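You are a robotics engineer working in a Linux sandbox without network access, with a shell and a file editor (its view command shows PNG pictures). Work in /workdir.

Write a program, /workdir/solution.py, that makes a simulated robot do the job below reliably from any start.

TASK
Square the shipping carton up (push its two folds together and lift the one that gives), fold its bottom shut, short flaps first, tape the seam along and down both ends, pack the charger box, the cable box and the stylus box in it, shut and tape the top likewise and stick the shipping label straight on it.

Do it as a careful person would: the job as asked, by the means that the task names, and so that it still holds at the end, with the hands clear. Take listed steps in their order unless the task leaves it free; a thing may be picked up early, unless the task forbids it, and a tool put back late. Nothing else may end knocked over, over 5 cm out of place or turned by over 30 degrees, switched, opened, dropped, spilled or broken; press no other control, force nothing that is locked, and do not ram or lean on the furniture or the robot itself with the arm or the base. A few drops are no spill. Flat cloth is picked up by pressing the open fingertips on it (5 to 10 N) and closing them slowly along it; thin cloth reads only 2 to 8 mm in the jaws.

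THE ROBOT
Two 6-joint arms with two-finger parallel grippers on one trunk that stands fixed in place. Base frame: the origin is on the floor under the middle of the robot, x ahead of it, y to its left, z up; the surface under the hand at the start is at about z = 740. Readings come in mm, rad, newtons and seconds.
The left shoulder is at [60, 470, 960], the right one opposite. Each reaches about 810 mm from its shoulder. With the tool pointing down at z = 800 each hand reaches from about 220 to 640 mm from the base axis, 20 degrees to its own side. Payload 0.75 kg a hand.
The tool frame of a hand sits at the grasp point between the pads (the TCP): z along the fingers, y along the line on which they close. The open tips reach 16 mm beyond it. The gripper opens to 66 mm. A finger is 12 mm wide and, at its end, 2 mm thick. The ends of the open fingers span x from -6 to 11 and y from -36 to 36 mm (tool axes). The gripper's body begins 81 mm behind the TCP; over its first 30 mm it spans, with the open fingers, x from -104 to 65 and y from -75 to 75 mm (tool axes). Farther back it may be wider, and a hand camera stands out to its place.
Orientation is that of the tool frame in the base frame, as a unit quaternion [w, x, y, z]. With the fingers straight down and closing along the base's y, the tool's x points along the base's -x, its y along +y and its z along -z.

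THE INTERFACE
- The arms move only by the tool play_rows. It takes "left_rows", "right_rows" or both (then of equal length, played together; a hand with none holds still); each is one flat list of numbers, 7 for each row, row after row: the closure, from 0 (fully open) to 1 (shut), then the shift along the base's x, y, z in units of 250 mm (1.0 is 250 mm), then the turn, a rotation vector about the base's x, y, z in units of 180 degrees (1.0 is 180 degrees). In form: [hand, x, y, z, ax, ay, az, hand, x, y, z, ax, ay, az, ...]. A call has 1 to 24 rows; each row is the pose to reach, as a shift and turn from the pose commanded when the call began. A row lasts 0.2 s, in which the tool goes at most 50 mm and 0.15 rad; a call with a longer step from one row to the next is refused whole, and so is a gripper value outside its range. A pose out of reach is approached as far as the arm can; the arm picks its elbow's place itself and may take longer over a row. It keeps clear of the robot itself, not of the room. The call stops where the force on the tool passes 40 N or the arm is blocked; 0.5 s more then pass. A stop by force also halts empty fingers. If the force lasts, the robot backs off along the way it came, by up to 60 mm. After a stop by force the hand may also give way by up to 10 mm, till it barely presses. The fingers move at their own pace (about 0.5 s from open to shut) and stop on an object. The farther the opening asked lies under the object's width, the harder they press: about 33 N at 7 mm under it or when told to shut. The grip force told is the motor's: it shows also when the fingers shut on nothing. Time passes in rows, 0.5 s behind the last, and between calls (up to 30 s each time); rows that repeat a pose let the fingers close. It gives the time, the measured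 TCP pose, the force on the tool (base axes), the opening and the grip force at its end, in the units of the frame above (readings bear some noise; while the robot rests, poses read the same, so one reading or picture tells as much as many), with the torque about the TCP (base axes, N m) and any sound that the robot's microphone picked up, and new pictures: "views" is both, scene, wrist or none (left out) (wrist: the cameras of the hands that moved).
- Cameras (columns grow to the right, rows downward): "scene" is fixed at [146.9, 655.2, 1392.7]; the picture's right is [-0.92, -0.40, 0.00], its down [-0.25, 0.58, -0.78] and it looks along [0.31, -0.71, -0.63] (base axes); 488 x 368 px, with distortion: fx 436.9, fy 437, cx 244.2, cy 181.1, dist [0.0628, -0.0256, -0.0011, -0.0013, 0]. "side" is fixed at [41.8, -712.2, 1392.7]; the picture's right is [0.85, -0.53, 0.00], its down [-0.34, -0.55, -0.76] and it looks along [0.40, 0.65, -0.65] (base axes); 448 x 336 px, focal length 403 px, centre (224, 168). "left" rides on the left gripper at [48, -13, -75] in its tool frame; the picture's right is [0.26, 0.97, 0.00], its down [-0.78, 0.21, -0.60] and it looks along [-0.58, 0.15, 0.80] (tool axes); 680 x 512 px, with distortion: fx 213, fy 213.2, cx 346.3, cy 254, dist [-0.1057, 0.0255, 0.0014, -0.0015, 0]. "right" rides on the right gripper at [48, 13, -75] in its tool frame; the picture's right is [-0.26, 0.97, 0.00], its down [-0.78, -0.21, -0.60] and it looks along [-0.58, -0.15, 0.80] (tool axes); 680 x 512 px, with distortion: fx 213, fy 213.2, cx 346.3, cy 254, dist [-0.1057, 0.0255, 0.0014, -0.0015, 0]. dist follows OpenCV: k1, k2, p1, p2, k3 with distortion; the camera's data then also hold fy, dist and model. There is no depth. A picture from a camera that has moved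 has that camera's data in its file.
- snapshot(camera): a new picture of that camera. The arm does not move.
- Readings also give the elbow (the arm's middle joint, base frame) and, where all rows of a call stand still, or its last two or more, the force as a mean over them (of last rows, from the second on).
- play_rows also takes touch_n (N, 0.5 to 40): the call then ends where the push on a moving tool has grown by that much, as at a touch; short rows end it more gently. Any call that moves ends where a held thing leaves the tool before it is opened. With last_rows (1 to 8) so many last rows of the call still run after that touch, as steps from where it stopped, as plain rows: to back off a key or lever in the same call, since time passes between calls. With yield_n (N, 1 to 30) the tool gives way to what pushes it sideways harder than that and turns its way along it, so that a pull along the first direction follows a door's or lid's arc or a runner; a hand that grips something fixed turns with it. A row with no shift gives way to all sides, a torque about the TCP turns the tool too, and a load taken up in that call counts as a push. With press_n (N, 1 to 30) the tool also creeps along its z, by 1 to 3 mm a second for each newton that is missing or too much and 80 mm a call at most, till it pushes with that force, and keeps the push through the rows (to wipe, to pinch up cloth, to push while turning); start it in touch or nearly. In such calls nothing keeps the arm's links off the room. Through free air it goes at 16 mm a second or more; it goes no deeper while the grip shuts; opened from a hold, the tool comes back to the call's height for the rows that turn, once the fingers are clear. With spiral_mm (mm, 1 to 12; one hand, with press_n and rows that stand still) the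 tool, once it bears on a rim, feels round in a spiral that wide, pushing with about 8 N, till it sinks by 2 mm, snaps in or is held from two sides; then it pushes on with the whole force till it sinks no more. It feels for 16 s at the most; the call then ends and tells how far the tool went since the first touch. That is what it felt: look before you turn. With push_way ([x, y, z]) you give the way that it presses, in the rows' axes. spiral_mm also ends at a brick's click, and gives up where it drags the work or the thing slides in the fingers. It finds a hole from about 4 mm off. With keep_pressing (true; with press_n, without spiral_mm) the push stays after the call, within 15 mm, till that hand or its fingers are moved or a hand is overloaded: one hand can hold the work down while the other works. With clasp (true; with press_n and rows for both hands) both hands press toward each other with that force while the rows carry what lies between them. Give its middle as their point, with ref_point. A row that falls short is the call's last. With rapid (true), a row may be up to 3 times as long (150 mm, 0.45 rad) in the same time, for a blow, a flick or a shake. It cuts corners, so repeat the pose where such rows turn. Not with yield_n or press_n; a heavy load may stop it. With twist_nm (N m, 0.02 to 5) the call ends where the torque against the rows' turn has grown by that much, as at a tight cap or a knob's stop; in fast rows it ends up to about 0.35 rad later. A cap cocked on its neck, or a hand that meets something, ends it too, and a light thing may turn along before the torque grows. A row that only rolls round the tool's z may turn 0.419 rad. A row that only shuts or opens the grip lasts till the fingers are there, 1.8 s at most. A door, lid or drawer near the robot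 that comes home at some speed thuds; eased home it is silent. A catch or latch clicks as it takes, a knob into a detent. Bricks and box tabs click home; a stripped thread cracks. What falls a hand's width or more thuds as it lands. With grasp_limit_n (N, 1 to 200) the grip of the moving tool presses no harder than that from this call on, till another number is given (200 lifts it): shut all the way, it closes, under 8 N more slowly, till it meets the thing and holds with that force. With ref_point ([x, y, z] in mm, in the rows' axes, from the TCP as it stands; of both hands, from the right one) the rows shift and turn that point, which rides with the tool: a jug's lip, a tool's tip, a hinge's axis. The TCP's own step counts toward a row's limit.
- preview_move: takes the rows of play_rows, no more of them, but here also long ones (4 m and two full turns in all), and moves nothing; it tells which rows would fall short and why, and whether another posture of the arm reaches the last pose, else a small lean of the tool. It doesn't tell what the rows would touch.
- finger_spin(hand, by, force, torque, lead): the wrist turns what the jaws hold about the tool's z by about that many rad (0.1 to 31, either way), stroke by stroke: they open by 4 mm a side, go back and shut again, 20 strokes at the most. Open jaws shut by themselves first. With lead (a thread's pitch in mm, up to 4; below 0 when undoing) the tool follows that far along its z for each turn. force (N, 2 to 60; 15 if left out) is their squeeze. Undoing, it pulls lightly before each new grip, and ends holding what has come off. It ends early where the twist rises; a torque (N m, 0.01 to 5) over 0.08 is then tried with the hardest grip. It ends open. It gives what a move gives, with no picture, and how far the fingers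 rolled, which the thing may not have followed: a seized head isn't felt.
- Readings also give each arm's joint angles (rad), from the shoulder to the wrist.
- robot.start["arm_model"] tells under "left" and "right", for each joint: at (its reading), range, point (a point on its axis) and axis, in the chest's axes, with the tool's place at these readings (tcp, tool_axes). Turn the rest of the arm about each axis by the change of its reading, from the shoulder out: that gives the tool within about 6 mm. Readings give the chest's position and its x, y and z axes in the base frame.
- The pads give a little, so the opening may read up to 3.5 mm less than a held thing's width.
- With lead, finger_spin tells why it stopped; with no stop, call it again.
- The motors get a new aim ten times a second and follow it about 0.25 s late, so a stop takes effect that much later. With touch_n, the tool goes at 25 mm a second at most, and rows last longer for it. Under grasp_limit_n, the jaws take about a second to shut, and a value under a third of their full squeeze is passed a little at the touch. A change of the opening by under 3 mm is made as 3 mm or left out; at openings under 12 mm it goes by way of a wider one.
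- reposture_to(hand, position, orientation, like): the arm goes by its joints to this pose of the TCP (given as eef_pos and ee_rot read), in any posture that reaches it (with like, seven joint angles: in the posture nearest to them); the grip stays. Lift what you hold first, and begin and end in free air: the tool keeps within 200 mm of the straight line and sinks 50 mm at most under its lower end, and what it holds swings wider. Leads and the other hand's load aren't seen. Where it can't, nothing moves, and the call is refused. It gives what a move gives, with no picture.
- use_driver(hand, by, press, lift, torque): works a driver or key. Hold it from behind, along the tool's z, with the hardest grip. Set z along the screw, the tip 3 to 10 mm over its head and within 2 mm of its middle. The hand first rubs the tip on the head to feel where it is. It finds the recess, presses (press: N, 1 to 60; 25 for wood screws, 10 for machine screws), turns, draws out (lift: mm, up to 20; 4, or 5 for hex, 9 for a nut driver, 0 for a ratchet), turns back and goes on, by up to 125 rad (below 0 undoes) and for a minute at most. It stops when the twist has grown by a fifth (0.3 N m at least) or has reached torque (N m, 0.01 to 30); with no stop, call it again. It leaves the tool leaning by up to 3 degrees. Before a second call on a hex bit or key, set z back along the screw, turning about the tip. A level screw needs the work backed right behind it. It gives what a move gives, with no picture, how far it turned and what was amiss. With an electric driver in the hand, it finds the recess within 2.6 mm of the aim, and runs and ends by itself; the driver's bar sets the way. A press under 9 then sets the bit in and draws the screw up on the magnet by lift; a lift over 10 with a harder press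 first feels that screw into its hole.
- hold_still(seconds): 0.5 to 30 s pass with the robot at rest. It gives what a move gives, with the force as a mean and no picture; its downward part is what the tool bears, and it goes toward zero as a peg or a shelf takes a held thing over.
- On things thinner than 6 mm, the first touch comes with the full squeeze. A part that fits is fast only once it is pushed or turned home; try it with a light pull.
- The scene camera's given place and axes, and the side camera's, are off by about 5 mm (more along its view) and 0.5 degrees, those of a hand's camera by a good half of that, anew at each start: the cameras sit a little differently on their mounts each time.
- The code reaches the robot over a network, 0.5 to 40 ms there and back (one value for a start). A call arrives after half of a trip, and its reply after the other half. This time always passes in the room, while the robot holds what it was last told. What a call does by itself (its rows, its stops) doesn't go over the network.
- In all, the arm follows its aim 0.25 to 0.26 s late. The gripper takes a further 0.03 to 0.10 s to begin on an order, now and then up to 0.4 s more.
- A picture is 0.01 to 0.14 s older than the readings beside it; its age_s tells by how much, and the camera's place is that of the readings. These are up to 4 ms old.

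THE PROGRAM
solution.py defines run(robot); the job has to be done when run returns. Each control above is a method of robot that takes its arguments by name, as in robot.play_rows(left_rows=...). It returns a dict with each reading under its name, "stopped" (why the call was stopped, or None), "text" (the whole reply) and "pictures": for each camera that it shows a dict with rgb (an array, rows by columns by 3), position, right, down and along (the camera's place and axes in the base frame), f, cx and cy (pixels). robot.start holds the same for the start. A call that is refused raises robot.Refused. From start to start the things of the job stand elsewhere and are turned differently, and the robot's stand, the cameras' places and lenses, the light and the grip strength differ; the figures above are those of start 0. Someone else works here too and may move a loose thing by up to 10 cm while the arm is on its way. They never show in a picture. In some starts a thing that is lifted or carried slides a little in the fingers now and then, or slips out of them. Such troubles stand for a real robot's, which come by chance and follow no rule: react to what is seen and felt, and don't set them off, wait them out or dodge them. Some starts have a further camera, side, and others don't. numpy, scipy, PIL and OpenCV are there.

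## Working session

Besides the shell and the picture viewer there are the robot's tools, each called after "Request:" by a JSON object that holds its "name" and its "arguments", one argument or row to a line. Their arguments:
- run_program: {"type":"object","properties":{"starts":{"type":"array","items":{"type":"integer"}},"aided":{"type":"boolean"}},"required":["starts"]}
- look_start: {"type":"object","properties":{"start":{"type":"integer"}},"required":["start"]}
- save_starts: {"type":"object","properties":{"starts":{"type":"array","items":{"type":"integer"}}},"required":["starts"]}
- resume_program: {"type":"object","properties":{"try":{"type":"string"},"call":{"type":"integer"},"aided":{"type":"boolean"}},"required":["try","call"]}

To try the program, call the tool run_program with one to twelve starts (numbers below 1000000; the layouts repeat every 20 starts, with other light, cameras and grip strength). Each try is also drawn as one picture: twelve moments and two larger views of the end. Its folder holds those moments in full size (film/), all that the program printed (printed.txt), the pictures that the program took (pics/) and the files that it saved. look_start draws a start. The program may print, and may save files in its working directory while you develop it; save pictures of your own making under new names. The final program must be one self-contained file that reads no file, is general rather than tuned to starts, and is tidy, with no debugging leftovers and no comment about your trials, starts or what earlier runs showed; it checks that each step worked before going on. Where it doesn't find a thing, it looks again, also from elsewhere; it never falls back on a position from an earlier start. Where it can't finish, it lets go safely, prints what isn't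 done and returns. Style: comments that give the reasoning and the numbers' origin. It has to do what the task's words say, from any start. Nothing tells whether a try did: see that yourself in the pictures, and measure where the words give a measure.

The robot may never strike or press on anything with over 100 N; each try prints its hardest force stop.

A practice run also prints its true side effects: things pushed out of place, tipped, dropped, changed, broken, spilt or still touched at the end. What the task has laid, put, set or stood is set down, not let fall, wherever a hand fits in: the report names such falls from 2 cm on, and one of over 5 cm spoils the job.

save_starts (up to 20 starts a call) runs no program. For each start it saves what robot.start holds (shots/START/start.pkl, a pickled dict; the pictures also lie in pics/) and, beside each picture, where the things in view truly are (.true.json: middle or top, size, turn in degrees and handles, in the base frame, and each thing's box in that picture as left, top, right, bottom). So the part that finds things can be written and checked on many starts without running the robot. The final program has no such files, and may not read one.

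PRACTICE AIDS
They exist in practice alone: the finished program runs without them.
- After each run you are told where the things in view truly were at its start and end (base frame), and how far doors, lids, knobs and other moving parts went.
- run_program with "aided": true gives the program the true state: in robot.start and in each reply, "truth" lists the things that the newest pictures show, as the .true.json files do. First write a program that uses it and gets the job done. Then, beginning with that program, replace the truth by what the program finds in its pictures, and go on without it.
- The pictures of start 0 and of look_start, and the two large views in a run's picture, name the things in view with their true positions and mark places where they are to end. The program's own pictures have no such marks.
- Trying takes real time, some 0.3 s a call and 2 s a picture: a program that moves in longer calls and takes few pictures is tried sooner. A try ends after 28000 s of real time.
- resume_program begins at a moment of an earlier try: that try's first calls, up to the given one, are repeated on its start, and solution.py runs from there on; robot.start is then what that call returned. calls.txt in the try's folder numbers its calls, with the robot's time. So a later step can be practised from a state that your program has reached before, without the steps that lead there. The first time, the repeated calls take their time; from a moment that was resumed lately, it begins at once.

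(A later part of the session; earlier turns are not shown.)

Request:
{"name": "run_program", "arguments": {
  "starts": [66,77,64,70,72,74,76],
  "aided": true
}}

```text
start 66: the program ran to its end; ended at 1942 s after 1083 calls; force stops 0; side effects: none; picture: runs/102_start66/film.png
truly, at the start (base frame, mm): charger box middle [461.0, -119.0, 758.0], turned -162.0 degrees; shipping carton inside top [430.0, -275.0, 818.0], turned -90.0 degrees; cable box middle [495.0, 139.0, 752.0], turned 20.0 degrees; stylus box middle [425.0, 32.0, 751.0], turned 161.0 degrees; shipping label middle [585.0, -5.0, 815.0], turned -90.0 degrees; shipping carton front bottom flap middle [386.0, -275.0, 742.0], turned to 0.0 degrees (shut 90.0, open 0.0); shipping carton left bottom flap middle [390.0, -240.0, 748.0], turned to 0.0 degrees (shut 90.0, open 0.0); shipping carton back bottom flap middle [386.0, -425.0, 751.0], turned to 0.0 degrees (shut 90.0, open 0.0); shipping carton left wall middle [475.0, -240.0, 748.0], turned to 2.0 degrees (shut 90.0, open 0.0); shipping carton back wall middle [475.0, -425.0, 751.0], turned to 178.0 degrees (shut 90.0, open 0.0); shipping carton right bottom flap middle [390.0, -460.0, 744.0], turned to -0.0 degrees (shut 90.0, open 0.0); shipping carton right wall middle [475.0, -460.0, 744.0], turned to 2.0 degrees (shut 90.0, open 0.0); shipping carton front top flap middle [564.0, -275.0, 742.0], turned to 0.0 degrees (shut 90.0, open 0.0); shipping carton left top flap middle [560.0, -240.0, 748.0], turned to 0.0 degrees (shut 90.0, open 0.0); shipping carton back top flap middle [564.0, -425.0, 751.0], turned to 0.0 degrees (shut 90.0, open 0.0); shipping carton right top flap middle [560.0, -460.0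, 744.0], turned to -0.0 degrees (shut 90.0, open 0.0)
truly, at the end (base frame, mm): shipping carton middle [478.0, -201.0, 792.0], turned -81.0 degrees; shipping label middle [372.0, -217.0, 845.0], turned -173.0 degrees; shipping carton right top flap middle [415.0, -287.0, 838.0], turned to 91.0 degrees (shut 90.0, open 0.0); shipping carton back top flap middle [365.0, -221.0, 843.0], turned to 90.4 degrees (shut 90.0, open 0.0); shipping carton right wall middle [421.0, -324.0, 792.0], turned to 89.5 degrees (shut 90.0, open 0.0); shipping carton front top flap middle [441.0, -207.0, 843.0], turned to 90.3 degrees (shut 90.0, open 0.0); shipping carton back wall middle [327.0, -227.0, 792.0], turned to 90.5 degrees (shut 90.0, open 0.0); shipping carton left top flap middle [391.0, -141.0, 839.0], turned to 90.8 degrees (shut 90.0, open 0.0); shipping carton left wall middle [384.0, -104.0, 792.0], turned to 89.5 degrees (shut 90.0, open 0.0)
truly, parts that move: shipping carton front bottom flap turns from 90 (shut) to 0 (open) degrees: 0 at the start, 0 to 90.6 on the way, 90 at the end; shipping carton left bottom flap turns from 90 (shut) to 0 (open) degrees: 0 at the start, 0 to 155 on the way, 89.8 at the end; shipping carton back bottom flap turns from 90 (shut) to 0 (open) degrees: 0 at the start, -1.9 to 90.6 on the way, 90.2 at the end; shipping carton left wall turns from 90 (shut) to 0 (open) degrees: 2 at the start, 2 to 135 on the way, 89.5 at the end; shipping carton back wall turns from 90 (shut) to 0 (open) degrees: 178 at the start, 45 to 178 on the way, 90.5 at the end; shipping carton right bottom flap turns from 90 (shut) to 0 (open) degrees: -0 at the start, -0 to 155.6 on the way, 89.9 at the end; shipping carton right wall turns from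 90 (shut) to 0 (open) degrees: 2 at the start, 2 to 135 on the way, 89.5 at the end; shipping carton front top flap turns from 90 (shut) to 0 (open) degrees: 0 at the start, -43.6 to 90.4 on the way, 90.3 at the end

start 77: the program ran to its end; ended at 1553 s after 873 calls; force stops 0; side effects: none; picture: runs/102_start77/film.png
truly, at the start (base frame, mm): charger box middle [454.0, -111.0, 758.0], turned -21.0 degrees; shipping carton inside top [430.0, -275.0, 818.0], turned -90.0 degrees; cable box middle [446.0, 138.0, 752.0], turned -80.0 degrees; stylus box middle [415.0, 30.0, 751.0], turned 174.0 degrees; shipping label middle [585.0, -5.0, 815.0], turned -90.0 degrees; shipping carton front bottom flap middle [386.0, -275.0, 742.0], turned to 0.0 degrees (shut 90.0, open 0.0); shipping carton left bottom flap middle [390.0, -240.0, 748.0], turned to 0.0 degrees (shut 90.0, open 0.0); shipping carton back bottom flap middle [386.0, -425.0, 751.0], turned to 0.0 degrees (shut 90.0, open 0.0); shipping carton right bottom flap middle [390.0, -460.0, 744.0], turned to -0.0 degrees (shut 90.0, open 0.0); shipping carton left wall middle [475.0, -240.0, 748.0], turned to 2.0 degrees (shut 90.0, open 0.0); shipping carton back wall middle [475.0, -425.0, 751.0], turned to 178.0 degrees (shut 90.0, open 0.0); shipping carton right wall middle [475.0, -460.0, 744.0], turned to 2.0 degrees (shut 90.0, open 0.0); shipping carton left top flap middle [560.0, -240.0, 748.0], turned to 0.0 degrees (shut 90.0, open 0.0); shipping carton front top flap middle [564.0, -275.0, 742.0], turned to 0.0 degrees (shut 90.0, open 0.0); shipping carton back top flap middle [564.0, -425.0, 751.0], turned to 0.0 degrees (shut 90.0, open 0.0); shipping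 carton right top flap middle [560.0, -460.0, 744.0], turned to -0.0 degrees (shut 90.0, open 0.0)
truly, at the end (base frame, mm): shipping carton middle [337.0, -220.0, 792.0], turned 104.0 degrees; charger box middle [413.0, -195.0, 788.0], turned 13.0 degrees; cable box middle [438.0, -209.0, 758.0], turned 105.0 degrees; stylus box middle [382.0, -203.0, 758.0], turned -77.0 degrees; shipping label middle [585.0, -5.0, 815.0], turned -90.0 degrees; shipping carton front top flap middle [324.0, -223.0, 879.0], turned to -20.8 degrees (shut 90.0, open 0.0); shipping carton left top flap middle [426.0, -271.0, 838.0], turned to 91.7 degrees (shut 90.0, open 0.0); shipping carton left wall middle [437.0, -308.0, 792.0], turned to 87.4 degrees (shut 90.0, open 0.0); shipping carton back top flap middle [500.0, -174.0, 878.0], turned to -24.4 degrees (shut 90.0, open 0.0); shipping carton right top flap middle [395.0, -127.0, 838.0], turned to 92.2 degrees (shut 90.0, open 0.0); shipping carton left bottom flap middle [426.0, -271.0, 746.0], turned to 89.8 degrees (shut 90.0, open 0.0); shipping carton back wall middle [484.0, -178.0, 792.0], turned to 92.6 degrees (shut 90.0, open 0.0); shipping carton right wall middle [384.0, -90.0, 792.0], turned to 87.4 degrees (shut 90.0, open 0.0); shipping carton back bottom flap middle [447.0, -187.0, 742.0], turned to 90.2 degrees (shut 90.0, open 0.0)
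truly, parts that move: shipping carton front bottom flap turns from 90 (shut) to 0 (open) degrees: 0 at the start, 0 to 90.4 on the way, 90.1 at the end; shipping carton left bottom flap turns from 90 (shut) to 0 (open) degrees: 0 at the start, 0 to 153.7 on the way, 89.8 at the end; shipping carton back bottom flap turns from 90 (shut) to 0 (open) degrees: 0 at the start, -1.8 to 90.4 on the way, 90.2 at the end; shipping carton right bottom flap turns from 90 (shut) to 0 (open) degrees: -0 at the start, -0 to 157 on the way, 89.8 at the end; shipping carton left wall turns from 90 (shut) to 0 (open) degrees: 2 at the start, 2 to 135 on the way, 87.4 at the end; shipping carton back wall turns from 90 (shut) to 0 (open) degrees: 178 at the start, 45 to 178 on the way, 92.6 at the end; shipping carton right wall turns from 90 (shut) to 0 (open) degrees: 2 at the start, 2 to 135 on the way, 87.4 at the end; shipping carton left top flap turns from 90 (shut) to 0 (open) degrees: 0 at the start, 0 to 152.6 on the way, 91.7 at the end
GAVE UP at folding the top shut

start 64: the program ran to its end; ended at 9772 s after 6701 calls; force stops 0; side effects: none; picture: runs/102_start64/film.png
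truly, at the start (base frame, mm): shipping carton middle [375.0, -175.0, 742.0], turned -90.0 degrees; charger box middle [357.0, 4.0, 758.0], turned -106.0 degrees; shipping carton inside top [330.0, -175.0, 818.0], turned -90.0 degrees; cable box middle [392.0, 135.0, 752.0], turned 107.0 degrees; stylus box middle [252.0, 113.0, 751.0], turned -85.0 degrees; shipping label middle [485.0, 95.0, 815.0], turned -90.0 degrees; shipping carton back wall middle [375.0, -325.0, 751.0], turned to 178.0 degrees (shut 90.0, open 0.0); shipping carton back top flap middle [464.0, -325.0, 751.0], turned to 0.0 degrees (shut 90.0, open 0.0); shipping carton right wall middle [375.0, -360.0, 744.0], turned to 2.0 degrees (shut 90.0, open 0.0); shipping carton right top flap middle [460.0, -360.0, 744.0], turned to -0.0 degrees (shut 90.0, open 0.0); shipping carton back bottom flap middle [286.0, -325.0, 751.0], turned to 0.0 degrees (shut 90.0, open 0.0); shipping carton right bottom flap middle [290.0, -360.0, 744.0], turned to -0.0 degrees (shut 90.0, open 0.0); shipping carton front top flap middle [464.0, -175.0, 742.0], turned to 0.0 degrees (shut 90.0, open 0.0); shipping carton left wall middle [375.0, -140.0, 748.0], turned to 2.0 degrees (shut 90.0, open 0.0); shipping carton left top flap middle [460.0, -140.0, 748.0], turned to 0.0 degrees (shut 90.0, open 0.0); label feeder middle [511.0, 95.0, 777.0], turned -90.0 degrees
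truly, at the end (base frame, mm): shipping carton middle [300.0, -221.0, 792.0], turned 95.0 degrees; charger box middle [366.0, -195.0, 809.0], turned -176.0 degrees; shipping label middle [485.0, 95.0, 815.0], turned -90.0 degrees; shipping carton left top flap middle [381.0, -285.0, 839.0], turned to 89.6 degrees (shut 90.0, open 0.0); shipping carton front top flap middle [338.0, -218.0, 848.0], turned to 83.2 degrees (shut 90.0, open 0.0); shipping carton back top flap middle [415.0, -204.0, 848.0], turned to 82.7 degrees (shut 90.0, open 0.0); shipping carton left wall middle [387.0, -323.0, 792.0], turned to 87.4 degrees (shut 90.0, open 0.0); shipping carton right top flap middle [371.0, -138.0, 839.0], turned to 89.5 degrees (shut 90.0, open 0.0); shipping carton back wall middle [452.0, -201.0, 792.0], turned to 92.6 degrees (shut 90.0, open 0.0); red tape gun middle [397.0, -590.0, 769.0], turned 10.0 degrees; shipping carton right wall middle [366.0, -100.0, 792.0], turned to 87.4 degrees (shut 90.0, open 0.0)
truly, parts that move: shipping carton back wall turns from 90 (shut) to 0 (open) degrees: 178 at the start, 45 to 178 on the way, 92.6 at the end; shipping carton back top flap turns from 90 (shut) to 0 (open) degrees: 0 at the start, -47 to 86 on the way, 82.7 at the end; shipping carton right wall turns from 90 (shut) to 0 (open) degrees: 2 at the start, 2 to 135 on the way, 87.4 at the end; shipping carton right top flap turns from 90 (shut) to 0 (open) degrees: -0 at the start, -3.4 to 149.4 on the way, 89.5 at the end; shipping carton back bottom flap turns from 90 (shut) to 0 (open) degrees: 0 at the start, -2 to 90.4 on the way, 90 at the end; shipping carton right bottom flap turns from 90 (shut) to 0 (open) degrees: -0 at the start, -0 to 154.3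 on the way, 89.7 at the end; shipping carton front top flap turns from 90 (shut) to 0 (open) degrees: 0 at the start, -41.3 to 87.1 on the way, 83.2 at the end; shipping carton left wall turns from 90 (shut) to 0 (open) degrees: 2 at the start, 2 to 135 on the way, 87.4 at the end
GAVE UP at taping the top

start 70: the program ran to its end; ended at 2171 s after 1258 calls; force stops 0; side effects: none; picture: runs/102_start70/film.png
truly, at the start (base frame, mm): shipping carton middle [421.0, -165.0, 742.0], turned -53.0 degrees; charger box middle [355.0, 132.0, 758.0], turned 119.0 degrees; shipping carton inside top [385.0, -191.0, 818.0], turned -53.0 degrees; cable box middle [607.0, -70.0, 752.0], turned -26.0 degrees; stylus box middle [341.0, 28.0, 751.0], turned -165.0 degrees; shipping label middle [562.0, 54.0, 815.0], turned -85.0 degrees; shipping carton back bottom flap middle [439.0, -338.0, 751.0], turned to 0.0 degrees (shut 90.0, open 0.0); shipping carton back wall middle [510.0, -285.0, 751.0], turned to 178.0 degrees (shut 90.0, open 0.0); shipping carton right bottom flap middle [463.0, -364.0, 744.0], turned to -0.0 degrees (shut 90.0, open 0.0); shipping carton right wall middle [531.0, -313.0, 744.0], turned to 2.0 degrees (shut 90.0, open 0.0); shipping carton front bottom flap middle [350.0, -218.0, 742.0], turned to 0.0 degrees (shut 90.0, open 0.0); shipping carton left bottom flap middle [332.0, -187.0, 748.0], turned to 0.0 degrees (shut 90.0, open 0.0); shipping carton left wall middle [400.0, -136.0, 748.0], turned to 2.0 degrees (shut 90.0, open 0.0); shipping carton back top flap middle [582.0, -232.0, 751.0], turned to 0.0 degrees (shut 90.0, open 0.0); shipping carton front top flap middle [492.0, -112.0, 742.0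], turned to 0.0 degrees (shut 90.0, open 0.0); shipping carton left top flap middle [468.0, -86.0, 748.0], turned to 0.0 degrees (shut 90.0, open 0.0)
truly, at the end (base frame, mm): shipping carton middle [448.0, -192.0, 792.0], turned -83.0 degrees; shipping label middle [337.0, -206.0, 845.0], turned -174.0 degrees; shipping carton right top flap middle [380.0, -276.0, 838.0], turned to 91.0 degrees (shut 90.0, open 0.0); shipping carton back top flap middle [334.0, -209.0, 843.0], turned to 90.3 degrees (shut 90.0, open 0.0); shipping carton right wall middle [385.0, -314.0, 792.0], turned to 88.5 degrees (shut 90.0, open 0.0); shipping carton front top flap middle [410.0, -196.0, 843.0], turned to 90.3 degrees (shut 90.0, open 0.0); shipping carton back wall middle [296.0, -214.0, 792.0], turned to 91.5 degrees (shut 90.0, open 0.0); shipping carton left top flap middle [364.0, -129.0, 839.0], turned to 90.3 degrees (shut 90.0, open 0.0); shipping carton left wall middle [359.0, -92.0, 792.0], turned to 88.5 degrees (shut 90.0, open 0.0)
truly, parts that move: shipping carton back bottom flap turns from 90 (shut) to 0 (open) degrees: 0 at the start, -1.8 to 90.5 on the way, 90.1 at the end; shipping carton back wall turns from 90 (shut) to 0 (open) degrees: 178 at the start, 45 to 178 on the way, 91.5 at the end; shipping carton right bottom flap turns from 90 (shut) to 0 (open) degrees: -0 at the start, -0 to 156 on the way, 89.8 at the end; shipping carton right wall turns from 90 (shut) to 0 (open) degrees: 2 at the start, 2 to 135 on the way, 88.5 at the end; shipping carton front bottom flap turns from 90 (shut) to 0 (open) degrees: 0 at the start, 0 to 90.6 on the way, 90.1 at the end; shipping carton left bottom flap turns from 90 (shut) to 0 (open) degrees: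 0 at the start, 0 to 156.3 on the way, 89.8 at the end; shipping carton left wall turns from 90 (shut) to 0 (open) degrees: 2 at the start, 2 to 135 on the way, 88.5 at the end; shipping carton back top flap turns from 90 (shut) to 0 (open) degrees: 0 at the start, -48.6 to 90.4 on the way, 90.3 at the end

start 72: the program ran to its end; ended at 1952 s after 1147 calls; force stops 0; side effects: none; picture: runs/102_start72/film.png
truly, at the start (base frame, mm): shipping carton middle [455.0, -258.0, 742.0], turned -100.0 degrees; charger box middle [434.0, -39.0, 758.0], turned -106.0 degrees; shipping carton inside top [411.0, -250.0, 818.0], turned -100.0 degrees; cable box middle [408.0, 142.0, 752.0], turned 101.0 degrees; stylus box middle [320.0, 25.0, 751.0], turned -88.0 degrees; shipping label middle [535.0, 45.0, 815.0], turned -90.0 degrees; shipping carton back bottom flap middle [340.0, -390.0, 751.0], turned to 0.0 degrees (shut 90.0, open 0.0); shipping carton back wall middle [428.0, -406.0, 751.0], turned to 178.0 degrees (shut 90.0, open 0.0); shipping carton right bottom flap middle [338.0, -425.0, 744.0], turned to -0.0 degrees (shut 90.0, open 0.0); shipping carton right wall middle [421.0, -441.0, 744.0], turned to 2.0 degrees (shut 90.0, open 0.0); shipping carton front bottom flap middle [367.0, -242.0, 742.0], turned to 0.0 degrees (shut 90.0, open 0.0); shipping carton left bottom flap middle [377.0, -209.0, 748.0], turned to 0.0 degrees (shut 90.0, open 0.0); shipping carton left wall middle [461.0, -224.0, 748.0], turned to 2.0 degrees (shut 90.0, open 0.0); shipping carton back top flap middle [515.0, -422.0, 751.0], turned to 0.0 degrees (shut 90.0, open 0.0); shipping carton right top flap middle [505.0, -455.0, 744.0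], turned to -0.0 degrees (shut 90.0, open 0.0); shipping carton front top flap middle [542.0, -274.0, 742.0], turned to 0.0 degrees (shut 90.0, open 0.0)
truly, at the end (base frame, mm): shipping carton middle [451.0, -197.0, 866.0], turned 102.0 degrees; charger box middle [311.0, 202.0, 758.0], turned 176.0 degrees; shipping carton inside top [376.0, -214.0, 911.0], turned 102.0 degrees; cable box middle [408.0, 142.0, 752.0], turned 101.0 degrees; stylus box middle [353.0, 265.0, 751.0], turned 1.0 degrees; shipping label middle [535.0, 45.0, 815.0], turned -90.0 degrees; shipping carton left bottom flap middle [392.0, -282.0, 911.0], turned to 93.9 degrees (shut 90.0, open 0.0); shipping carton back bottom flap middle [336.0, -215.0, 917.0], turned to 90.4 degrees (shut 90.0, open 0.0); shipping carton left wall middle [399.0, -320.0, 866.0], turned to 87.4 degrees (shut 90.0, open 0.0); shipping carton front bottom flap middle [413.0, -205.0, 917.0], turned to 90.4 degrees (shut 90.0, open 0.0); shipping carton back wall middle [299.0, -224.0, 866.0], turned to 92.6 degrees (shut 90.0, open 0.0); shipping carton right bottom flap middle [358.0, -139.0, 910.0], turned to 94.8 degrees (shut 90.0, open 0.0); shipping carton left top flap middle [399.0, -320.0, 782.0], turned to 0.3 degrees (shut 90.0, open 0.0); shipping carton back top flap middle [300.0, -224.0, 778.0], turned to 0.7 degrees (shut 90.0, open 0.0); shipping carton right wall middle [351.0, -101.0, 866.0], turned to 87.4 degrees (shut 90.0, open 0.0); shipping carton front top flap middle [450.0, -197.0, 778.0], turned to 0.7 degrees (shut 90.0, open 0.0)
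truly, parts that move: shipping carton back bottom flap turns from 90 (shut) to 0 (open) degrees: 0 at the start, -2.7 to 90.5 on the way, 90.4 at the end; shipping carton back wall turns from 90 (shut) to 0 (open) degrees: 178 at the start, 46.3 to 178 on the way, 92.6 at the end; shipping carton right bottom flap turns from 90 (shut) to 0 (open) degrees: -0 at the start, -0 to 156.4 on the way, 94.8 at the end; shipping carton right wall turns from 90 (shut) to 0 (open) degrees: 2 at the start, 2 to 133.7 on the way, 87.4 at the end; shipping carton front bottom flap turns from 90 (shut) to 0 (open) degrees: 0 at the start, 0 to 90.4 on the way, 90.4 at the end; shipping carton left bottom flap turns from 90 (shut) to 0 (open) degrees: 0 at the start, 0 to 155 on the way, 93.9 at the end; shipping carton left wall turns from 90 (shut) to 0 (open) degrees: 2 at the start, 2 to 133.7 on the way, 87.4 at the end; shipping carton back top flap turns from 90 (shut) to 0 (open) degrees: 0 at the start, -0.3 to 4.8 on the way, 0.7 at the end
GAVE UP at taping the bottom

start 74: the program ran to its end; ended at 1752 s after 1038 calls; force stops 0; side effects: none; picture: runs/102_start74/film.png
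truly, at the start (base frame, mm): shipping carton middle [424.0, -91.0, 742.0], turned -92.0 degrees; charger box middle [356.0, 84.0, 758.0], turned 37.0 degrees; shipping carton inside top [380.0, -89.0, 818.0], turned -92.0 degrees; cable box middle [357.0, 255.0, 752.0], turned 98.0 degrees; stylus box middle [258.0, 123.0, 751.0], turned -97.0 degrees; shipping label middle [526.0, 179.0, 815.0], turned -107.0 degrees; shipping carton left bottom flap middle [341.0, -53.0, 748.0], turned to 0.0 degrees (shut 90.0, open 0.0); shipping carton front bottom flap middle [335.0, -88.0, 742.0], turned to 0.0 degrees (shut 90.0, open 0.0); shipping carton left wall middle [426.0, -56.0, 748.0], turned to 2.0 degrees (shut 90.0, open 0.0); shipping carton back bottom flap middle [330.0, -238.0, 751.0], turned to 0.0 degrees (shut 90.0, open 0.0); shipping carton back wall middle [419.0, -241.0, 751.0], turned to 178.0 degrees (shut 90.0, open 0.0); shipping carton left top flap middle [510.0, -59.0, 748.0], turned to 0.0 degrees (shut 90.0, open 0.0); shipping carton front top flap middle [513.0, -94.0, 742.0], turned to 0.0 degrees (shut 90.0, open 0.0); shipping carton back top flap middle [508.0, -244.0, 751.0], turned to 0.0 degrees (shut 90.0, open 0.0); label feeder middle [551.0, 172.0, 777.0], turned -107.0 degrees; leaflet middle [704.0, -155.0, 873.0], turned -108.0 degrees
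truly, at the end (base frame, mm): shipping carton middle [445.0, -198.0, 792.0], turned -80.0 degrees; shipping label middle [336.0, -219.0, 845.0], turned -170.0 degrees; shipping carton right top flap middle [381.0, -287.0, 838.0], turned to 92.4 degrees (shut 90.0, open 0.0); shipping carton back top flap middle [332.0, -224.0, 843.0], turned to 90.4 degrees (shut 90.0, open 0.0); shipping carton front top flap middle [407.0, -204.0, 843.0], turned to 90.3 degrees (shut 90.0, open 0.0); shipping carton right wall middle [389.0, -324.0, 792.0], turned to 87.4 degrees (shut 90.0, open 0.0); shipping carton back wall middle [295.0, -231.0, 792.0], turned to 92.6 degrees (shut 90.0, open 0.0); shipping carton left top flap middle [358.0, -141.0, 839.0], turned to 90.7 degrees (shut 90.0, open 0.0); red tape gun middle [381.0, -498.0, 769.0], turned 10.0 degrees; shipping carton left wall middle [350.0, -104.0, 792.0], turned to 87.4 degrees (shut 90.0, open 0.0)
truly, parts that move: shipping carton left bottom flap turns from 90 (shut) to 0 (open) degrees: 0 at the start, 0 to 156.1 on the way, 89.7 at the end; shipping carton front bottom flap turns from 90 (shut) to 0 (open) degrees: 0 at the start, 0 to 90.4 on the way, 90.2 at the end; shipping carton left wall turns from 90 (shut) to 0 (open) degrees: 2 at the start, 2 to 133.8 on the way, 87.4 at the end; shipping carton back bottom flap turns from 90 (shut) to 0 (open) degrees: 0 at the start, -2.1 to 90.4 on the way, 90.1 at the end; shipping carton back wall turns from 90 (shut) to 0 (open) degrees: 178 at the start, 46.2 to 178 on the way, 92.6 at the end; shipping carton left top flap turns from 90 (shut) to 0 (open) degrees: 0 at the start, 0 to 149.8 on the way, 90.7 at the end; shipping carton front top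 flap turns from 90 (shut) to 0 (open) degrees: 0 at the start, -46.8 to 90.4 on the way, 90.3 at the end; shipping carton back top flap turns from 90 (shut) to 0 (open) degrees: 0 at the start, -44.3 to 90.4 on the way, 90.4 at the end

start 76: the program ran to its end; ended at 1806 s after 1058 calls; force stops 0; side effects: none; picture: runs/102_start76/film.png
truly, at the start (base frame, mm): shipping carton middle [495.0, -277.0, 742.0], turned -98.0 degrees; charger box middle [495.0, -84.0, 758.0], turned -64.0 degrees; shipping carton inside top [451.0, -271.0, 818.0], turned -98.0 degrees; cable box middle [423.0, 98.0, 752.0], turned -126.0 degrees; stylus box middle [371.0, -53.0, 751.0], turned 102.0 degrees; shipping label middle [574.0, 62.0, 815.0], turned -90.0 degrees; shipping carton back bottom flap middle [385.0, -413.0, 751.0], turned to 0.0 degrees (shut 90.0, open 0.0); shipping carton back wall middle [473.0, -426.0, 751.0], turned to 178.0 degrees (shut 90.0, open 0.0); shipping carton front bottom flap middle [407.0, -264.0, 742.0], turned to 0.0 degrees (shut 90.0, open 0.0); shipping carton left bottom flap middle [416.0, -230.0, 748.0], turned to 0.0 degrees (shut 90.0, open 0.0); shipping carton back top flap middle [561.0, -439.0, 751.0], turned to 0.0 degrees (shut 90.0, open 0.0); shipping carton left wall middle [500.0, -243.0, 748.0], turned to 2.0 degrees (shut 90.0, open 0.0); shipping carton front top flap middle [583.0, -290.0, 742.0], turned to 0.0 degrees (shut 90.0, open 0.0); shipping carton left top flap middle [584.0, -255.0, 748.0], turned to 0.0 degrees (shut 90.0, open 0.0); label feeder middle [600.0, 62.0, 777.0], turned -90.0 degrees; red tape gun middle [518.0, -675.0, 769.0], turned -10.0 degrees
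truly, at the end (base frame, mm): shipping carton middle [464.0, -200.0, 792.0], turned -80.0 degrees; shipping label middle [355.0, -225.0, 845.0], turned -170.0 degrees; shipping carton right top flap middle [400.0, -289.0, 838.0], turned to 91.5 degrees (shut 90.0, open 0.0); shipping carton back top flap middle [351.0, -226.0, 843.0], turned to 90.3 degrees (shut 90.0, open 0.0); shipping carton front top flap middle [426.0, -207.0, 843.0], turned to 90.3 degrees (shut 90.0, open 0.0); shipping carton right wall middle [408.0, -327.0, 792.0], turned to 87.4 degrees (shut 90.0, open 0.0); shipping carton back wall middle [314.0, -233.0, 792.0], turned to 92.6 degrees (shut 90.0, open 0.0); shipping carton left top flap middle [378.0, -143.0, 838.0], turned to 92.1 degrees (shut 90.0, open 0.0); shipping carton left wall middle [370.0, -106.0, 792.0], turned to 87.4 degrees (shut 90.0, open 0.0)
truly, parts that move: shipping carton back bottom flap turns from 90 (shut) to 0 (open) degrees: 0 at the start, -1.8 to 90.5 on the way, 90.1 at the end; shipping carton back wall turns from 90 (shut) to 0 (open) degrees: 178 at the start, 45 to 178 on the way, 92.6 at the end; shipping carton front bottom flap turns from 90 (shut) to 0 (open) degrees: 0 at the start, 0 to 90.5 on the way, 90.1 at the end; shipping carton left bottom flap turns from 90 (shut) to 0 (open) degrees: 0 at the start, 0 to 157.4 on the way, 89.7 at the end; shipping carton back top flap turns from 90 (shut) to 0 (open) degrees: 0 at the start, -56.2 to 90.4 on the way, 90.3 at the end; shipping carton left wall turns from 90 (shut) to 0 (open) degrees: 2 at the start, 2 to 135 on the way, 87.4 at the end; shipping carton front top flap turns from 90 (shut) to 0 (open) degrees: 0 at the start, -47.1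 to 90.4 on the way, 90.3 at the end; shipping carton left top flap turns from 90 (shut) to 0 (open) degrees: 0 at the start, 0 to 152 on the way, 92.1 at the end
```

```bash
cd /workdir && ./ot runs/102_* | cut -c1-200 | head -90
```

```text
#### runs/102_start64
[4 gaps [-165..165] n34] [4 gaps [45..165] n14] [4 gaps [-165..-45] n13] [4 gaps [-165..-45] n13] [4 gaps []..[] n0] 8:  #852 STOP stopped in row 1 (right hand): the held thing left the tool; the comm
[9 gaps [-145..145] n30] [9 gaps [-105..145] n26] [9 gaps [-105..145] n26] [9 gaps [-105..145] n26] [9 gaps [-105..145] n26] [9 gaps [-105..145] n26] [9 gaps [-105..145] n26] [9 gaps [-105..145] n26] 
#### runs/102_start66
[4 gaps [-165..165] n34] [4 gaps [45..165] n14] [4 gaps [-165..135] n16] [4 gaps [-165..-45] n13] [4 gaps []..[] n0] [9 gaps [-155..145] n31] [9 gaps [45..145] n12] [9 gaps [-165..165] n19] [9 gaps [-
#### runs/102_start70
1: #272 TROUBLE Failed('the fold does not give') square:2604 open_up:1802
3:  #406 STOP stopped in row 1 (right hand): the held thing left the tool; the commanded pose is now the measured one
3:  #422 STOP stopped in row 1 (right hand): the held thing left the tool; the commanded pose is now the measured one
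[4 gaps [-165..165] n34] [4 gaps [45..165] n14] [4 gaps [-165..165] n17] [4 gaps [-165..-35] n14] [4 gaps []..[] n0] [9 gaps [-145..155] n31] [9 gaps [65..155] n11] 9: #1062 TROUBLE Failed('the carton
9: #1086 TROUBLE Failed('the carton is not found') tape:2351 sight_carton:1383
[9 gaps [-165..165] n17] [9 gaps [-145..-55] n10] [9 gaps []..[] n0] 
#### runs/102_start72
3:  #216 STOP stopped in row 1 (right hand): the held thing left the tool; the commanded pose is now the measured one
3:  #232 STOP stopped in row 1 (right hand): the held thing left the tool; the commanded pose is now the measured one
[4 gaps [-165..165] n34] 4:  #347 STOP stopped in row 17 (right hand): the held thing left the tool; the commanded pose is now the measured one
4: #347 TROUBLE Failed('a move was stopped (stopped in row 17 (right hand): the held thing left the tool; the commanded pose is now the measured one)') tape:2362 lay_strip:2
[4 gaps [45..165] n14] [4 gaps [-165..-45] n13] [4 gaps [-165..-45] n13] 4: #507 TROUBLE Failed('the tape gun is not found') tape:2362 lay_strip:2295 take_gun:2148 seek_gun:1399 seek:1306
[4 gaps [-165..-45] n13] 4: #624 TROUBLE Failed('the tape gun is not found') tape:2362 lay_strip:2295 take_gun:2148 seek_gun:1399 seek:1306
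[4 gaps [-165..-45] n13] 4: #741 TROUBLE Failed('the tape gun is not found') tape:2362 lay_strip:2295 take_gun:2148 seek_gun:1399 seek:1306
[4 gaps [-165..-45] n13] 4: #858 TROUBLE Failed('the tape gun is not found') tape:2362 lay_strip:2295 take_gun:2148 seek_gun:1399 seek:1306
[4 gaps [-165..-45] n13] 4: #975 TROUBLE Failed('the tape gun is not found') tape:2362 lay_strip:2295 take_gun:2148 seek_gun:1399 seek:1306
[4 gaps [-165..-45] n13] 4: #1092 TROUBLE Failed('the tape gun is not found') tape:2362 lay_strip:2295 take_gun:2148 seek_gun:1399 seek:1306

#### runs/102_start74
3:  #219 STOP stopped in row 1 (right hand): the held thing left the tool; the commanded pose is now the measured one
[4 gaps [-165..165] n34] [4 gaps [45..165] n14] [4 gaps [-165..165] n18] [4 gaps [-165..-45] n13] [4 gaps []..[] n0] [9 gaps [-145..145] n30] [9 gaps [45..145] n12] [9 gaps [-155..165] n17] [9 gaps [-
#### runs/102_start76
3:  #243 STOP stopped in row 1 (right hand): the held thing left the tool; the commanded pose is now the measured one
[4 gaps [-165..165] n34] [4 gaps [45..165] n14] [4 gaps [-165..165] n19] [4 gaps [-165..-45] n13] [4 gaps []..[] n0] 8:  #780 STOP stopped in row 1 (right hand): the held thing left the tool; the comm
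[9 gaps [-145..145] n30] [9 gaps [65..145] n10] [9 gaps [-165..165] n19] [9 gaps [-145..-65] n9] [9 gaps []..[] n0] 
#### runs/102_start77
[4 gaps [-165..165] n34] [4 gaps [45..165] n14] [4 gaps [-165..165] n19] [4 gaps [-165..-45] n13] [4 gaps []..[] n0] 8:  #738 STOP stopped in row 1 (right hand): the held thing left the tool; the comm
8:  #753 STOP stopped in row 1 (right hand): the held thing left the tool; the commanded pose is now the measured one
8: #765 TROUBLE Failed('the right hand has no room') fold_shut:1997 shut_long_flaps:1934 ready_pushers:1918 approach:465
8: #780 TROUBLE Failed('the right hand has no room') fold_shut:1997 shut_long_flaps:1934 ready_pushers:1918 approach:465
8: #797 TROUBLE Failed('the right hand has no room') fold_shut:1997 shut_long_flaps:1934 ready_pushers:1918 approach:465
8: #815 TROUBLE Failed('the right hand has no room') fold_shut:1997 shut_long_flaps:1934 ready_pushers:1918 approach:465
8: #833 TROUBLE Failed('the right hand has no room') fold_shut:1997 shut_long_flaps:1934 ready_pushers:1918 approach:465
8: #849 TROUBLE Failed('the right hand has no room') fold_shut:1997 shut_long_flaps:1934 ready_pushers:1918 approach:465
8: #865 TROUBLE Failed('the right hand has no room') fold_shut:1997 shut_long_flaps:1934 ready_pushers:1918 approach:465
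```

```bash
cd /workdir && grep -n "== 7" -A95 runs/102_start77/out.txt | cut -c1-200
```

```text
224:== 7 packing
225-   carton share 0.78
226-#531 sight_carton [ 408. -206.  792.] y13 err [  0  -1   0   0   0 179] skew 3 (3) [-26   0 -19   7] ([-21   7 -24   0])
227-   carry left stylus box (-10, -1) 0 merits 15 13 [380.   0.]
228-  #534 SLID stylus box [419.0, 262.0, 751.0] -180.0 -> [443.0, 255.0, 751.0] 180.0 since 533
229-   stylus box share 0.65
230-#535 sight_box err 14 -3 -0.4 (160, 32, 22)
231-  #536 SLID stylus box [456.0, 251.0, 751.0] 180.0 -> [500.0, 239.0, 751.0] 179.0 since 535
232-   stylus box share 0.77
233-#540 sight_box err -8 4 -0.0 (160, 32, 22)
234-   inside stylus box 288.0
235-   stylus box share 0.34
236-#563 find_box err -2 4 1.4 (160, 32, 22)
237-   carton share 0.79
238-#568 sight_carton [ 408. -207.  792.] y13 err [  0  -2   0   0   0 179] skew 3 (3) [-27   0 -19   8] ([-21   7 -24   0])
239-   carry left stylus box (-10, -1) 0 merits 15 13 [380.   0.]
240-   stylus box share 0.70
241-#572 sight_box err -7 3 0.3 (160, 32, 22)
242-   stylus box share 0.62
243-#575 sight_box err -8 4 -0.2 (160, 32, 22)
244-   carton share 0.79
245-#589 sight_carton [ 408. -207.  792.] y13 err [  0  -2   0   0   0 179] skew 3 (3) [-26   0 -19   8] ([-21   7 -24   0])
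246-   carry right stylus box (10, -1) 0 merits 14 6 [ 383. -212.]
247-   stylus box share 0.82
248-#593 sight_box err -0 3 0.4 (160, 32, 22)
249-   stylus box share 0.79
250-#597 sight_box err -1 2 0.4 (160, 32, 22)
251-   inside stylus box 5526.0
252-#610 find_box err 2 2 -0.3 (160, 32, 22)
253-   carton share 0.78
254-#615 sight_carton [ 409. -206.  792.] y13 err [   1   -1    0    0    0 -179] skew 3 (3) [-26   1 -19   8] ([-21   7 -24   0])
255-   carry left cable box (-10, 1) 0 merits 14 14 [380.   0.]
256-   cable box share 0.77
257-#619 sight_box err 4 4 -0.3 (96, 45, 24)
258-   cable box share 0.74
259-#624 sight_box err 4 4 -0.5 (96, 45, 24)
260-   carton share 0.80
261-#640 sight_carton [ 409. -206.  792.] y13 err [  1  -1   0   0   0 179] skew 3 (3) [-26   1 -19   7] ([-21   7 -24   0])
262-   carry right cable box (0, -1) 0 merits 12 4 [ 434. -200.]
263-   cable box share 0.86
264-#644 sight_box err -1 3 0.4 (96, 45, 24)
265-   cable box share 0.86
266-#649 sight_box err -1 2 0.4 (96, 45, 24)
267-   inside cable box 3870.0
268-#663 find_box err 2 0 -0.2 (96, 45, 24)
269-   carton share 0.82
270-#668 sight_carton [ 414. -198.  792.] y12 err [  3  -1   0   0   0 178] skew 4 (3) [-22  -1 -20   8] ([-21   7 -24  -2])
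271-   carry left charger box (10, -1) 0 merits 15 14 [380.   0.]
272-   charger box share 0.91
273-#672 sight_box err 6 -4 -0.5 (80, 52, 36)
274-   charger box share 0.91
275-#675 sight_box err 6 -4 -0.7 (80, 52, 36)
276-   carton share 0.81
277-#691 sight_carton [ 415. -198.  792.] y12 err [  3   0   0   0   0 178] skew 3 (3) [-22  -1 -20   7] ([-21   7 -24  -2])
278-   carry right charger box (10, -1) 0 merits 13 11 [ 415. -198.]
279-   charger box share 0.91
280-#695 sight_box err 2 -2 0.1 (80, 52, 36)
281-   charger box share 0.91
282-#697 sight_box err 2 -2 0.1 (80, 52, 36)
283-   inside charger box 4815.0
284-#708 find_box err 1 -3 0.2 (80, 52, 36)
285-   carton share 0.80
286-#714 sight_carton [ 413. -199.  792.] y13 err [  2  -2   0   0   0 179] skew 3 (3) [-22   0 -20   8] ([-21   7 -24  -2])
287-   cpu 14 t 1268 saved at 714
288-== 8 folding the top shut
289-   approach left 1 of 4 gap 91 [1.  0.5 1.4 0.6 0.5 0.8]
290-   approach right 0 of 4 gap 92 [ 0.1  0.2  1.7  0.6  1.3 -0.3]
291-#722 pushed l e[ 2 -4 11] F[ 4 -5  7] r e[ 1 -2  4] F[3 0 7] C [ 412 -199  792] [   0    0 -167] skew 3 [[-21, 100, -24, 97], [90, 90, 90, 90]] mf9
292-   carton share 0.86
293-#730 sight_carton [ 413. -203.  792.] y13 err [  1  -3   0   0   0 179] skew 3 (3) [-23  55 -18  57] ([-21  56 -24  54])
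294-   approach right 2 of 4 gap 61 [0.8 0.5 1.3 0.2 1.3 0.5]
295-#737 down l e[-2  1 -4] F[ 5 -2  2] r e[1 0 5] F[ -9 -10   5] C [ 412 -200  792] [   0    0 -167] skew 3 [[-21, 56, -24, 139], [90, 90, 90, 90]] mf9
296-  #738 STOP stopped in row 1 (right hand): the held thing left the tool; the commanded pose is now the measured one
297-#738 pinched l e[0 0 0] F[-3  1 -6] r e[0 0 0] F[-6 -7 -1] C [ 409 -192  792] [   0    0 -167] skew 3 [[-21, 56, -24, 152], [90, 90, 90, 90]] mf9
298-   carton share 0.82
299-#747 sight_carton [ 410. -195.  792.] y13 err [  1  -3   0   0   0 179] skew 3 (3) [-23  95 -17  57] ([-21  56 -24  93])
300-   approach right 1 of 4 gap 61 [0.4 0.2 1.7 0.  1.2 0.1]
301-#752 down l e[ 1  1 -3] F[ 7 -3  2] r e[1 1 3] F[3 3 8] C [ 409 -192  792] [   0    0 -167] skew 3 [[-21, 138, -24, 93], [90, 90, 90, 90]] mf9
302-  #753 STOP stopped in row 1 (right hand): the held thing left the tool; the commanded pose is now the measured one
303-#753 pinched l e[-1  0 -1] F[1 0 2] r e[-1  0  0] F[-4  0  1] C [ 411 -201  792] [   0    0 -167] skew 3 [[-21, 150, -24, 92], [90, 90, 90, 90]] mf9
304-   carton share 0.82
305-#762 sight_carton [ 412. -201.  792.] y13 err [  2  -2   0   0   0 179] skew 3 (3) [-22  94 -17  92] ([-21  92 -24  92])
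306-   approach left 0 of 16 gap 35 [ 1.4  0.8  0.9 -0.9  0.8  1.2]
307-   approach right 0 of 36 gap -inf None
308-Trouble with folding the top shut: the right hand has no room.
309-#765 TROUBLE Failed('the right hand has no room') work_at:2650 fold_shut:1997 shut_long_flaps:1934 ready_pushers:1918 approach:465
310-#765  l[ 265 -185  941] e[ 0  0 -1] F[1 1 3] w0 r[ 403 -446 1062] e[-4 -1 -3] F[ 6 -3 -1] w0 C [ 337 -220  792] y104 t90 wall 87,87 b:89,89,90?,90 t:91,92,-20,-24
311-   carton share 0.82
312-#778 sight_carton [ 412. -201.  792.] y13 err [  2  -2   0   0   0 179] skew 3 (3) [-22  94 -17  92] ([-21  92 -24  92])
313-   approach left 0 of 16 gap 35 [ 1.4  0.8  0.9 -0.9  0.8  1.2]
314-   approach right 0 of 36 gap -inf None
315-Trouble with folding the top shut: the right hand has no room.
316-#780 TROUBLE Failed('the right hand has no room') work_at:2650 fold_shut:1997 shut_long_flaps:1934 ready_pushers:1918 approach:465
317-#780  l[ 265 -186  941] e[0 0 0] F[1 1 3] w0 r[ 408 -455 1061] e[-1 -3 -4] F[-1  1  3] w0 C [ 337 -220  792] y104 t90 wall 87,87 b:89,89,90?,90 t:91,92,-20,-24
318-   carton share 0.83
319-#793 sight_carton [ 413. -201.  792.] y13 err [  2  -2   0   0   0 179] skew 3 (3) [-22  94 -18  93] ([-21  92 -24  92])
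```

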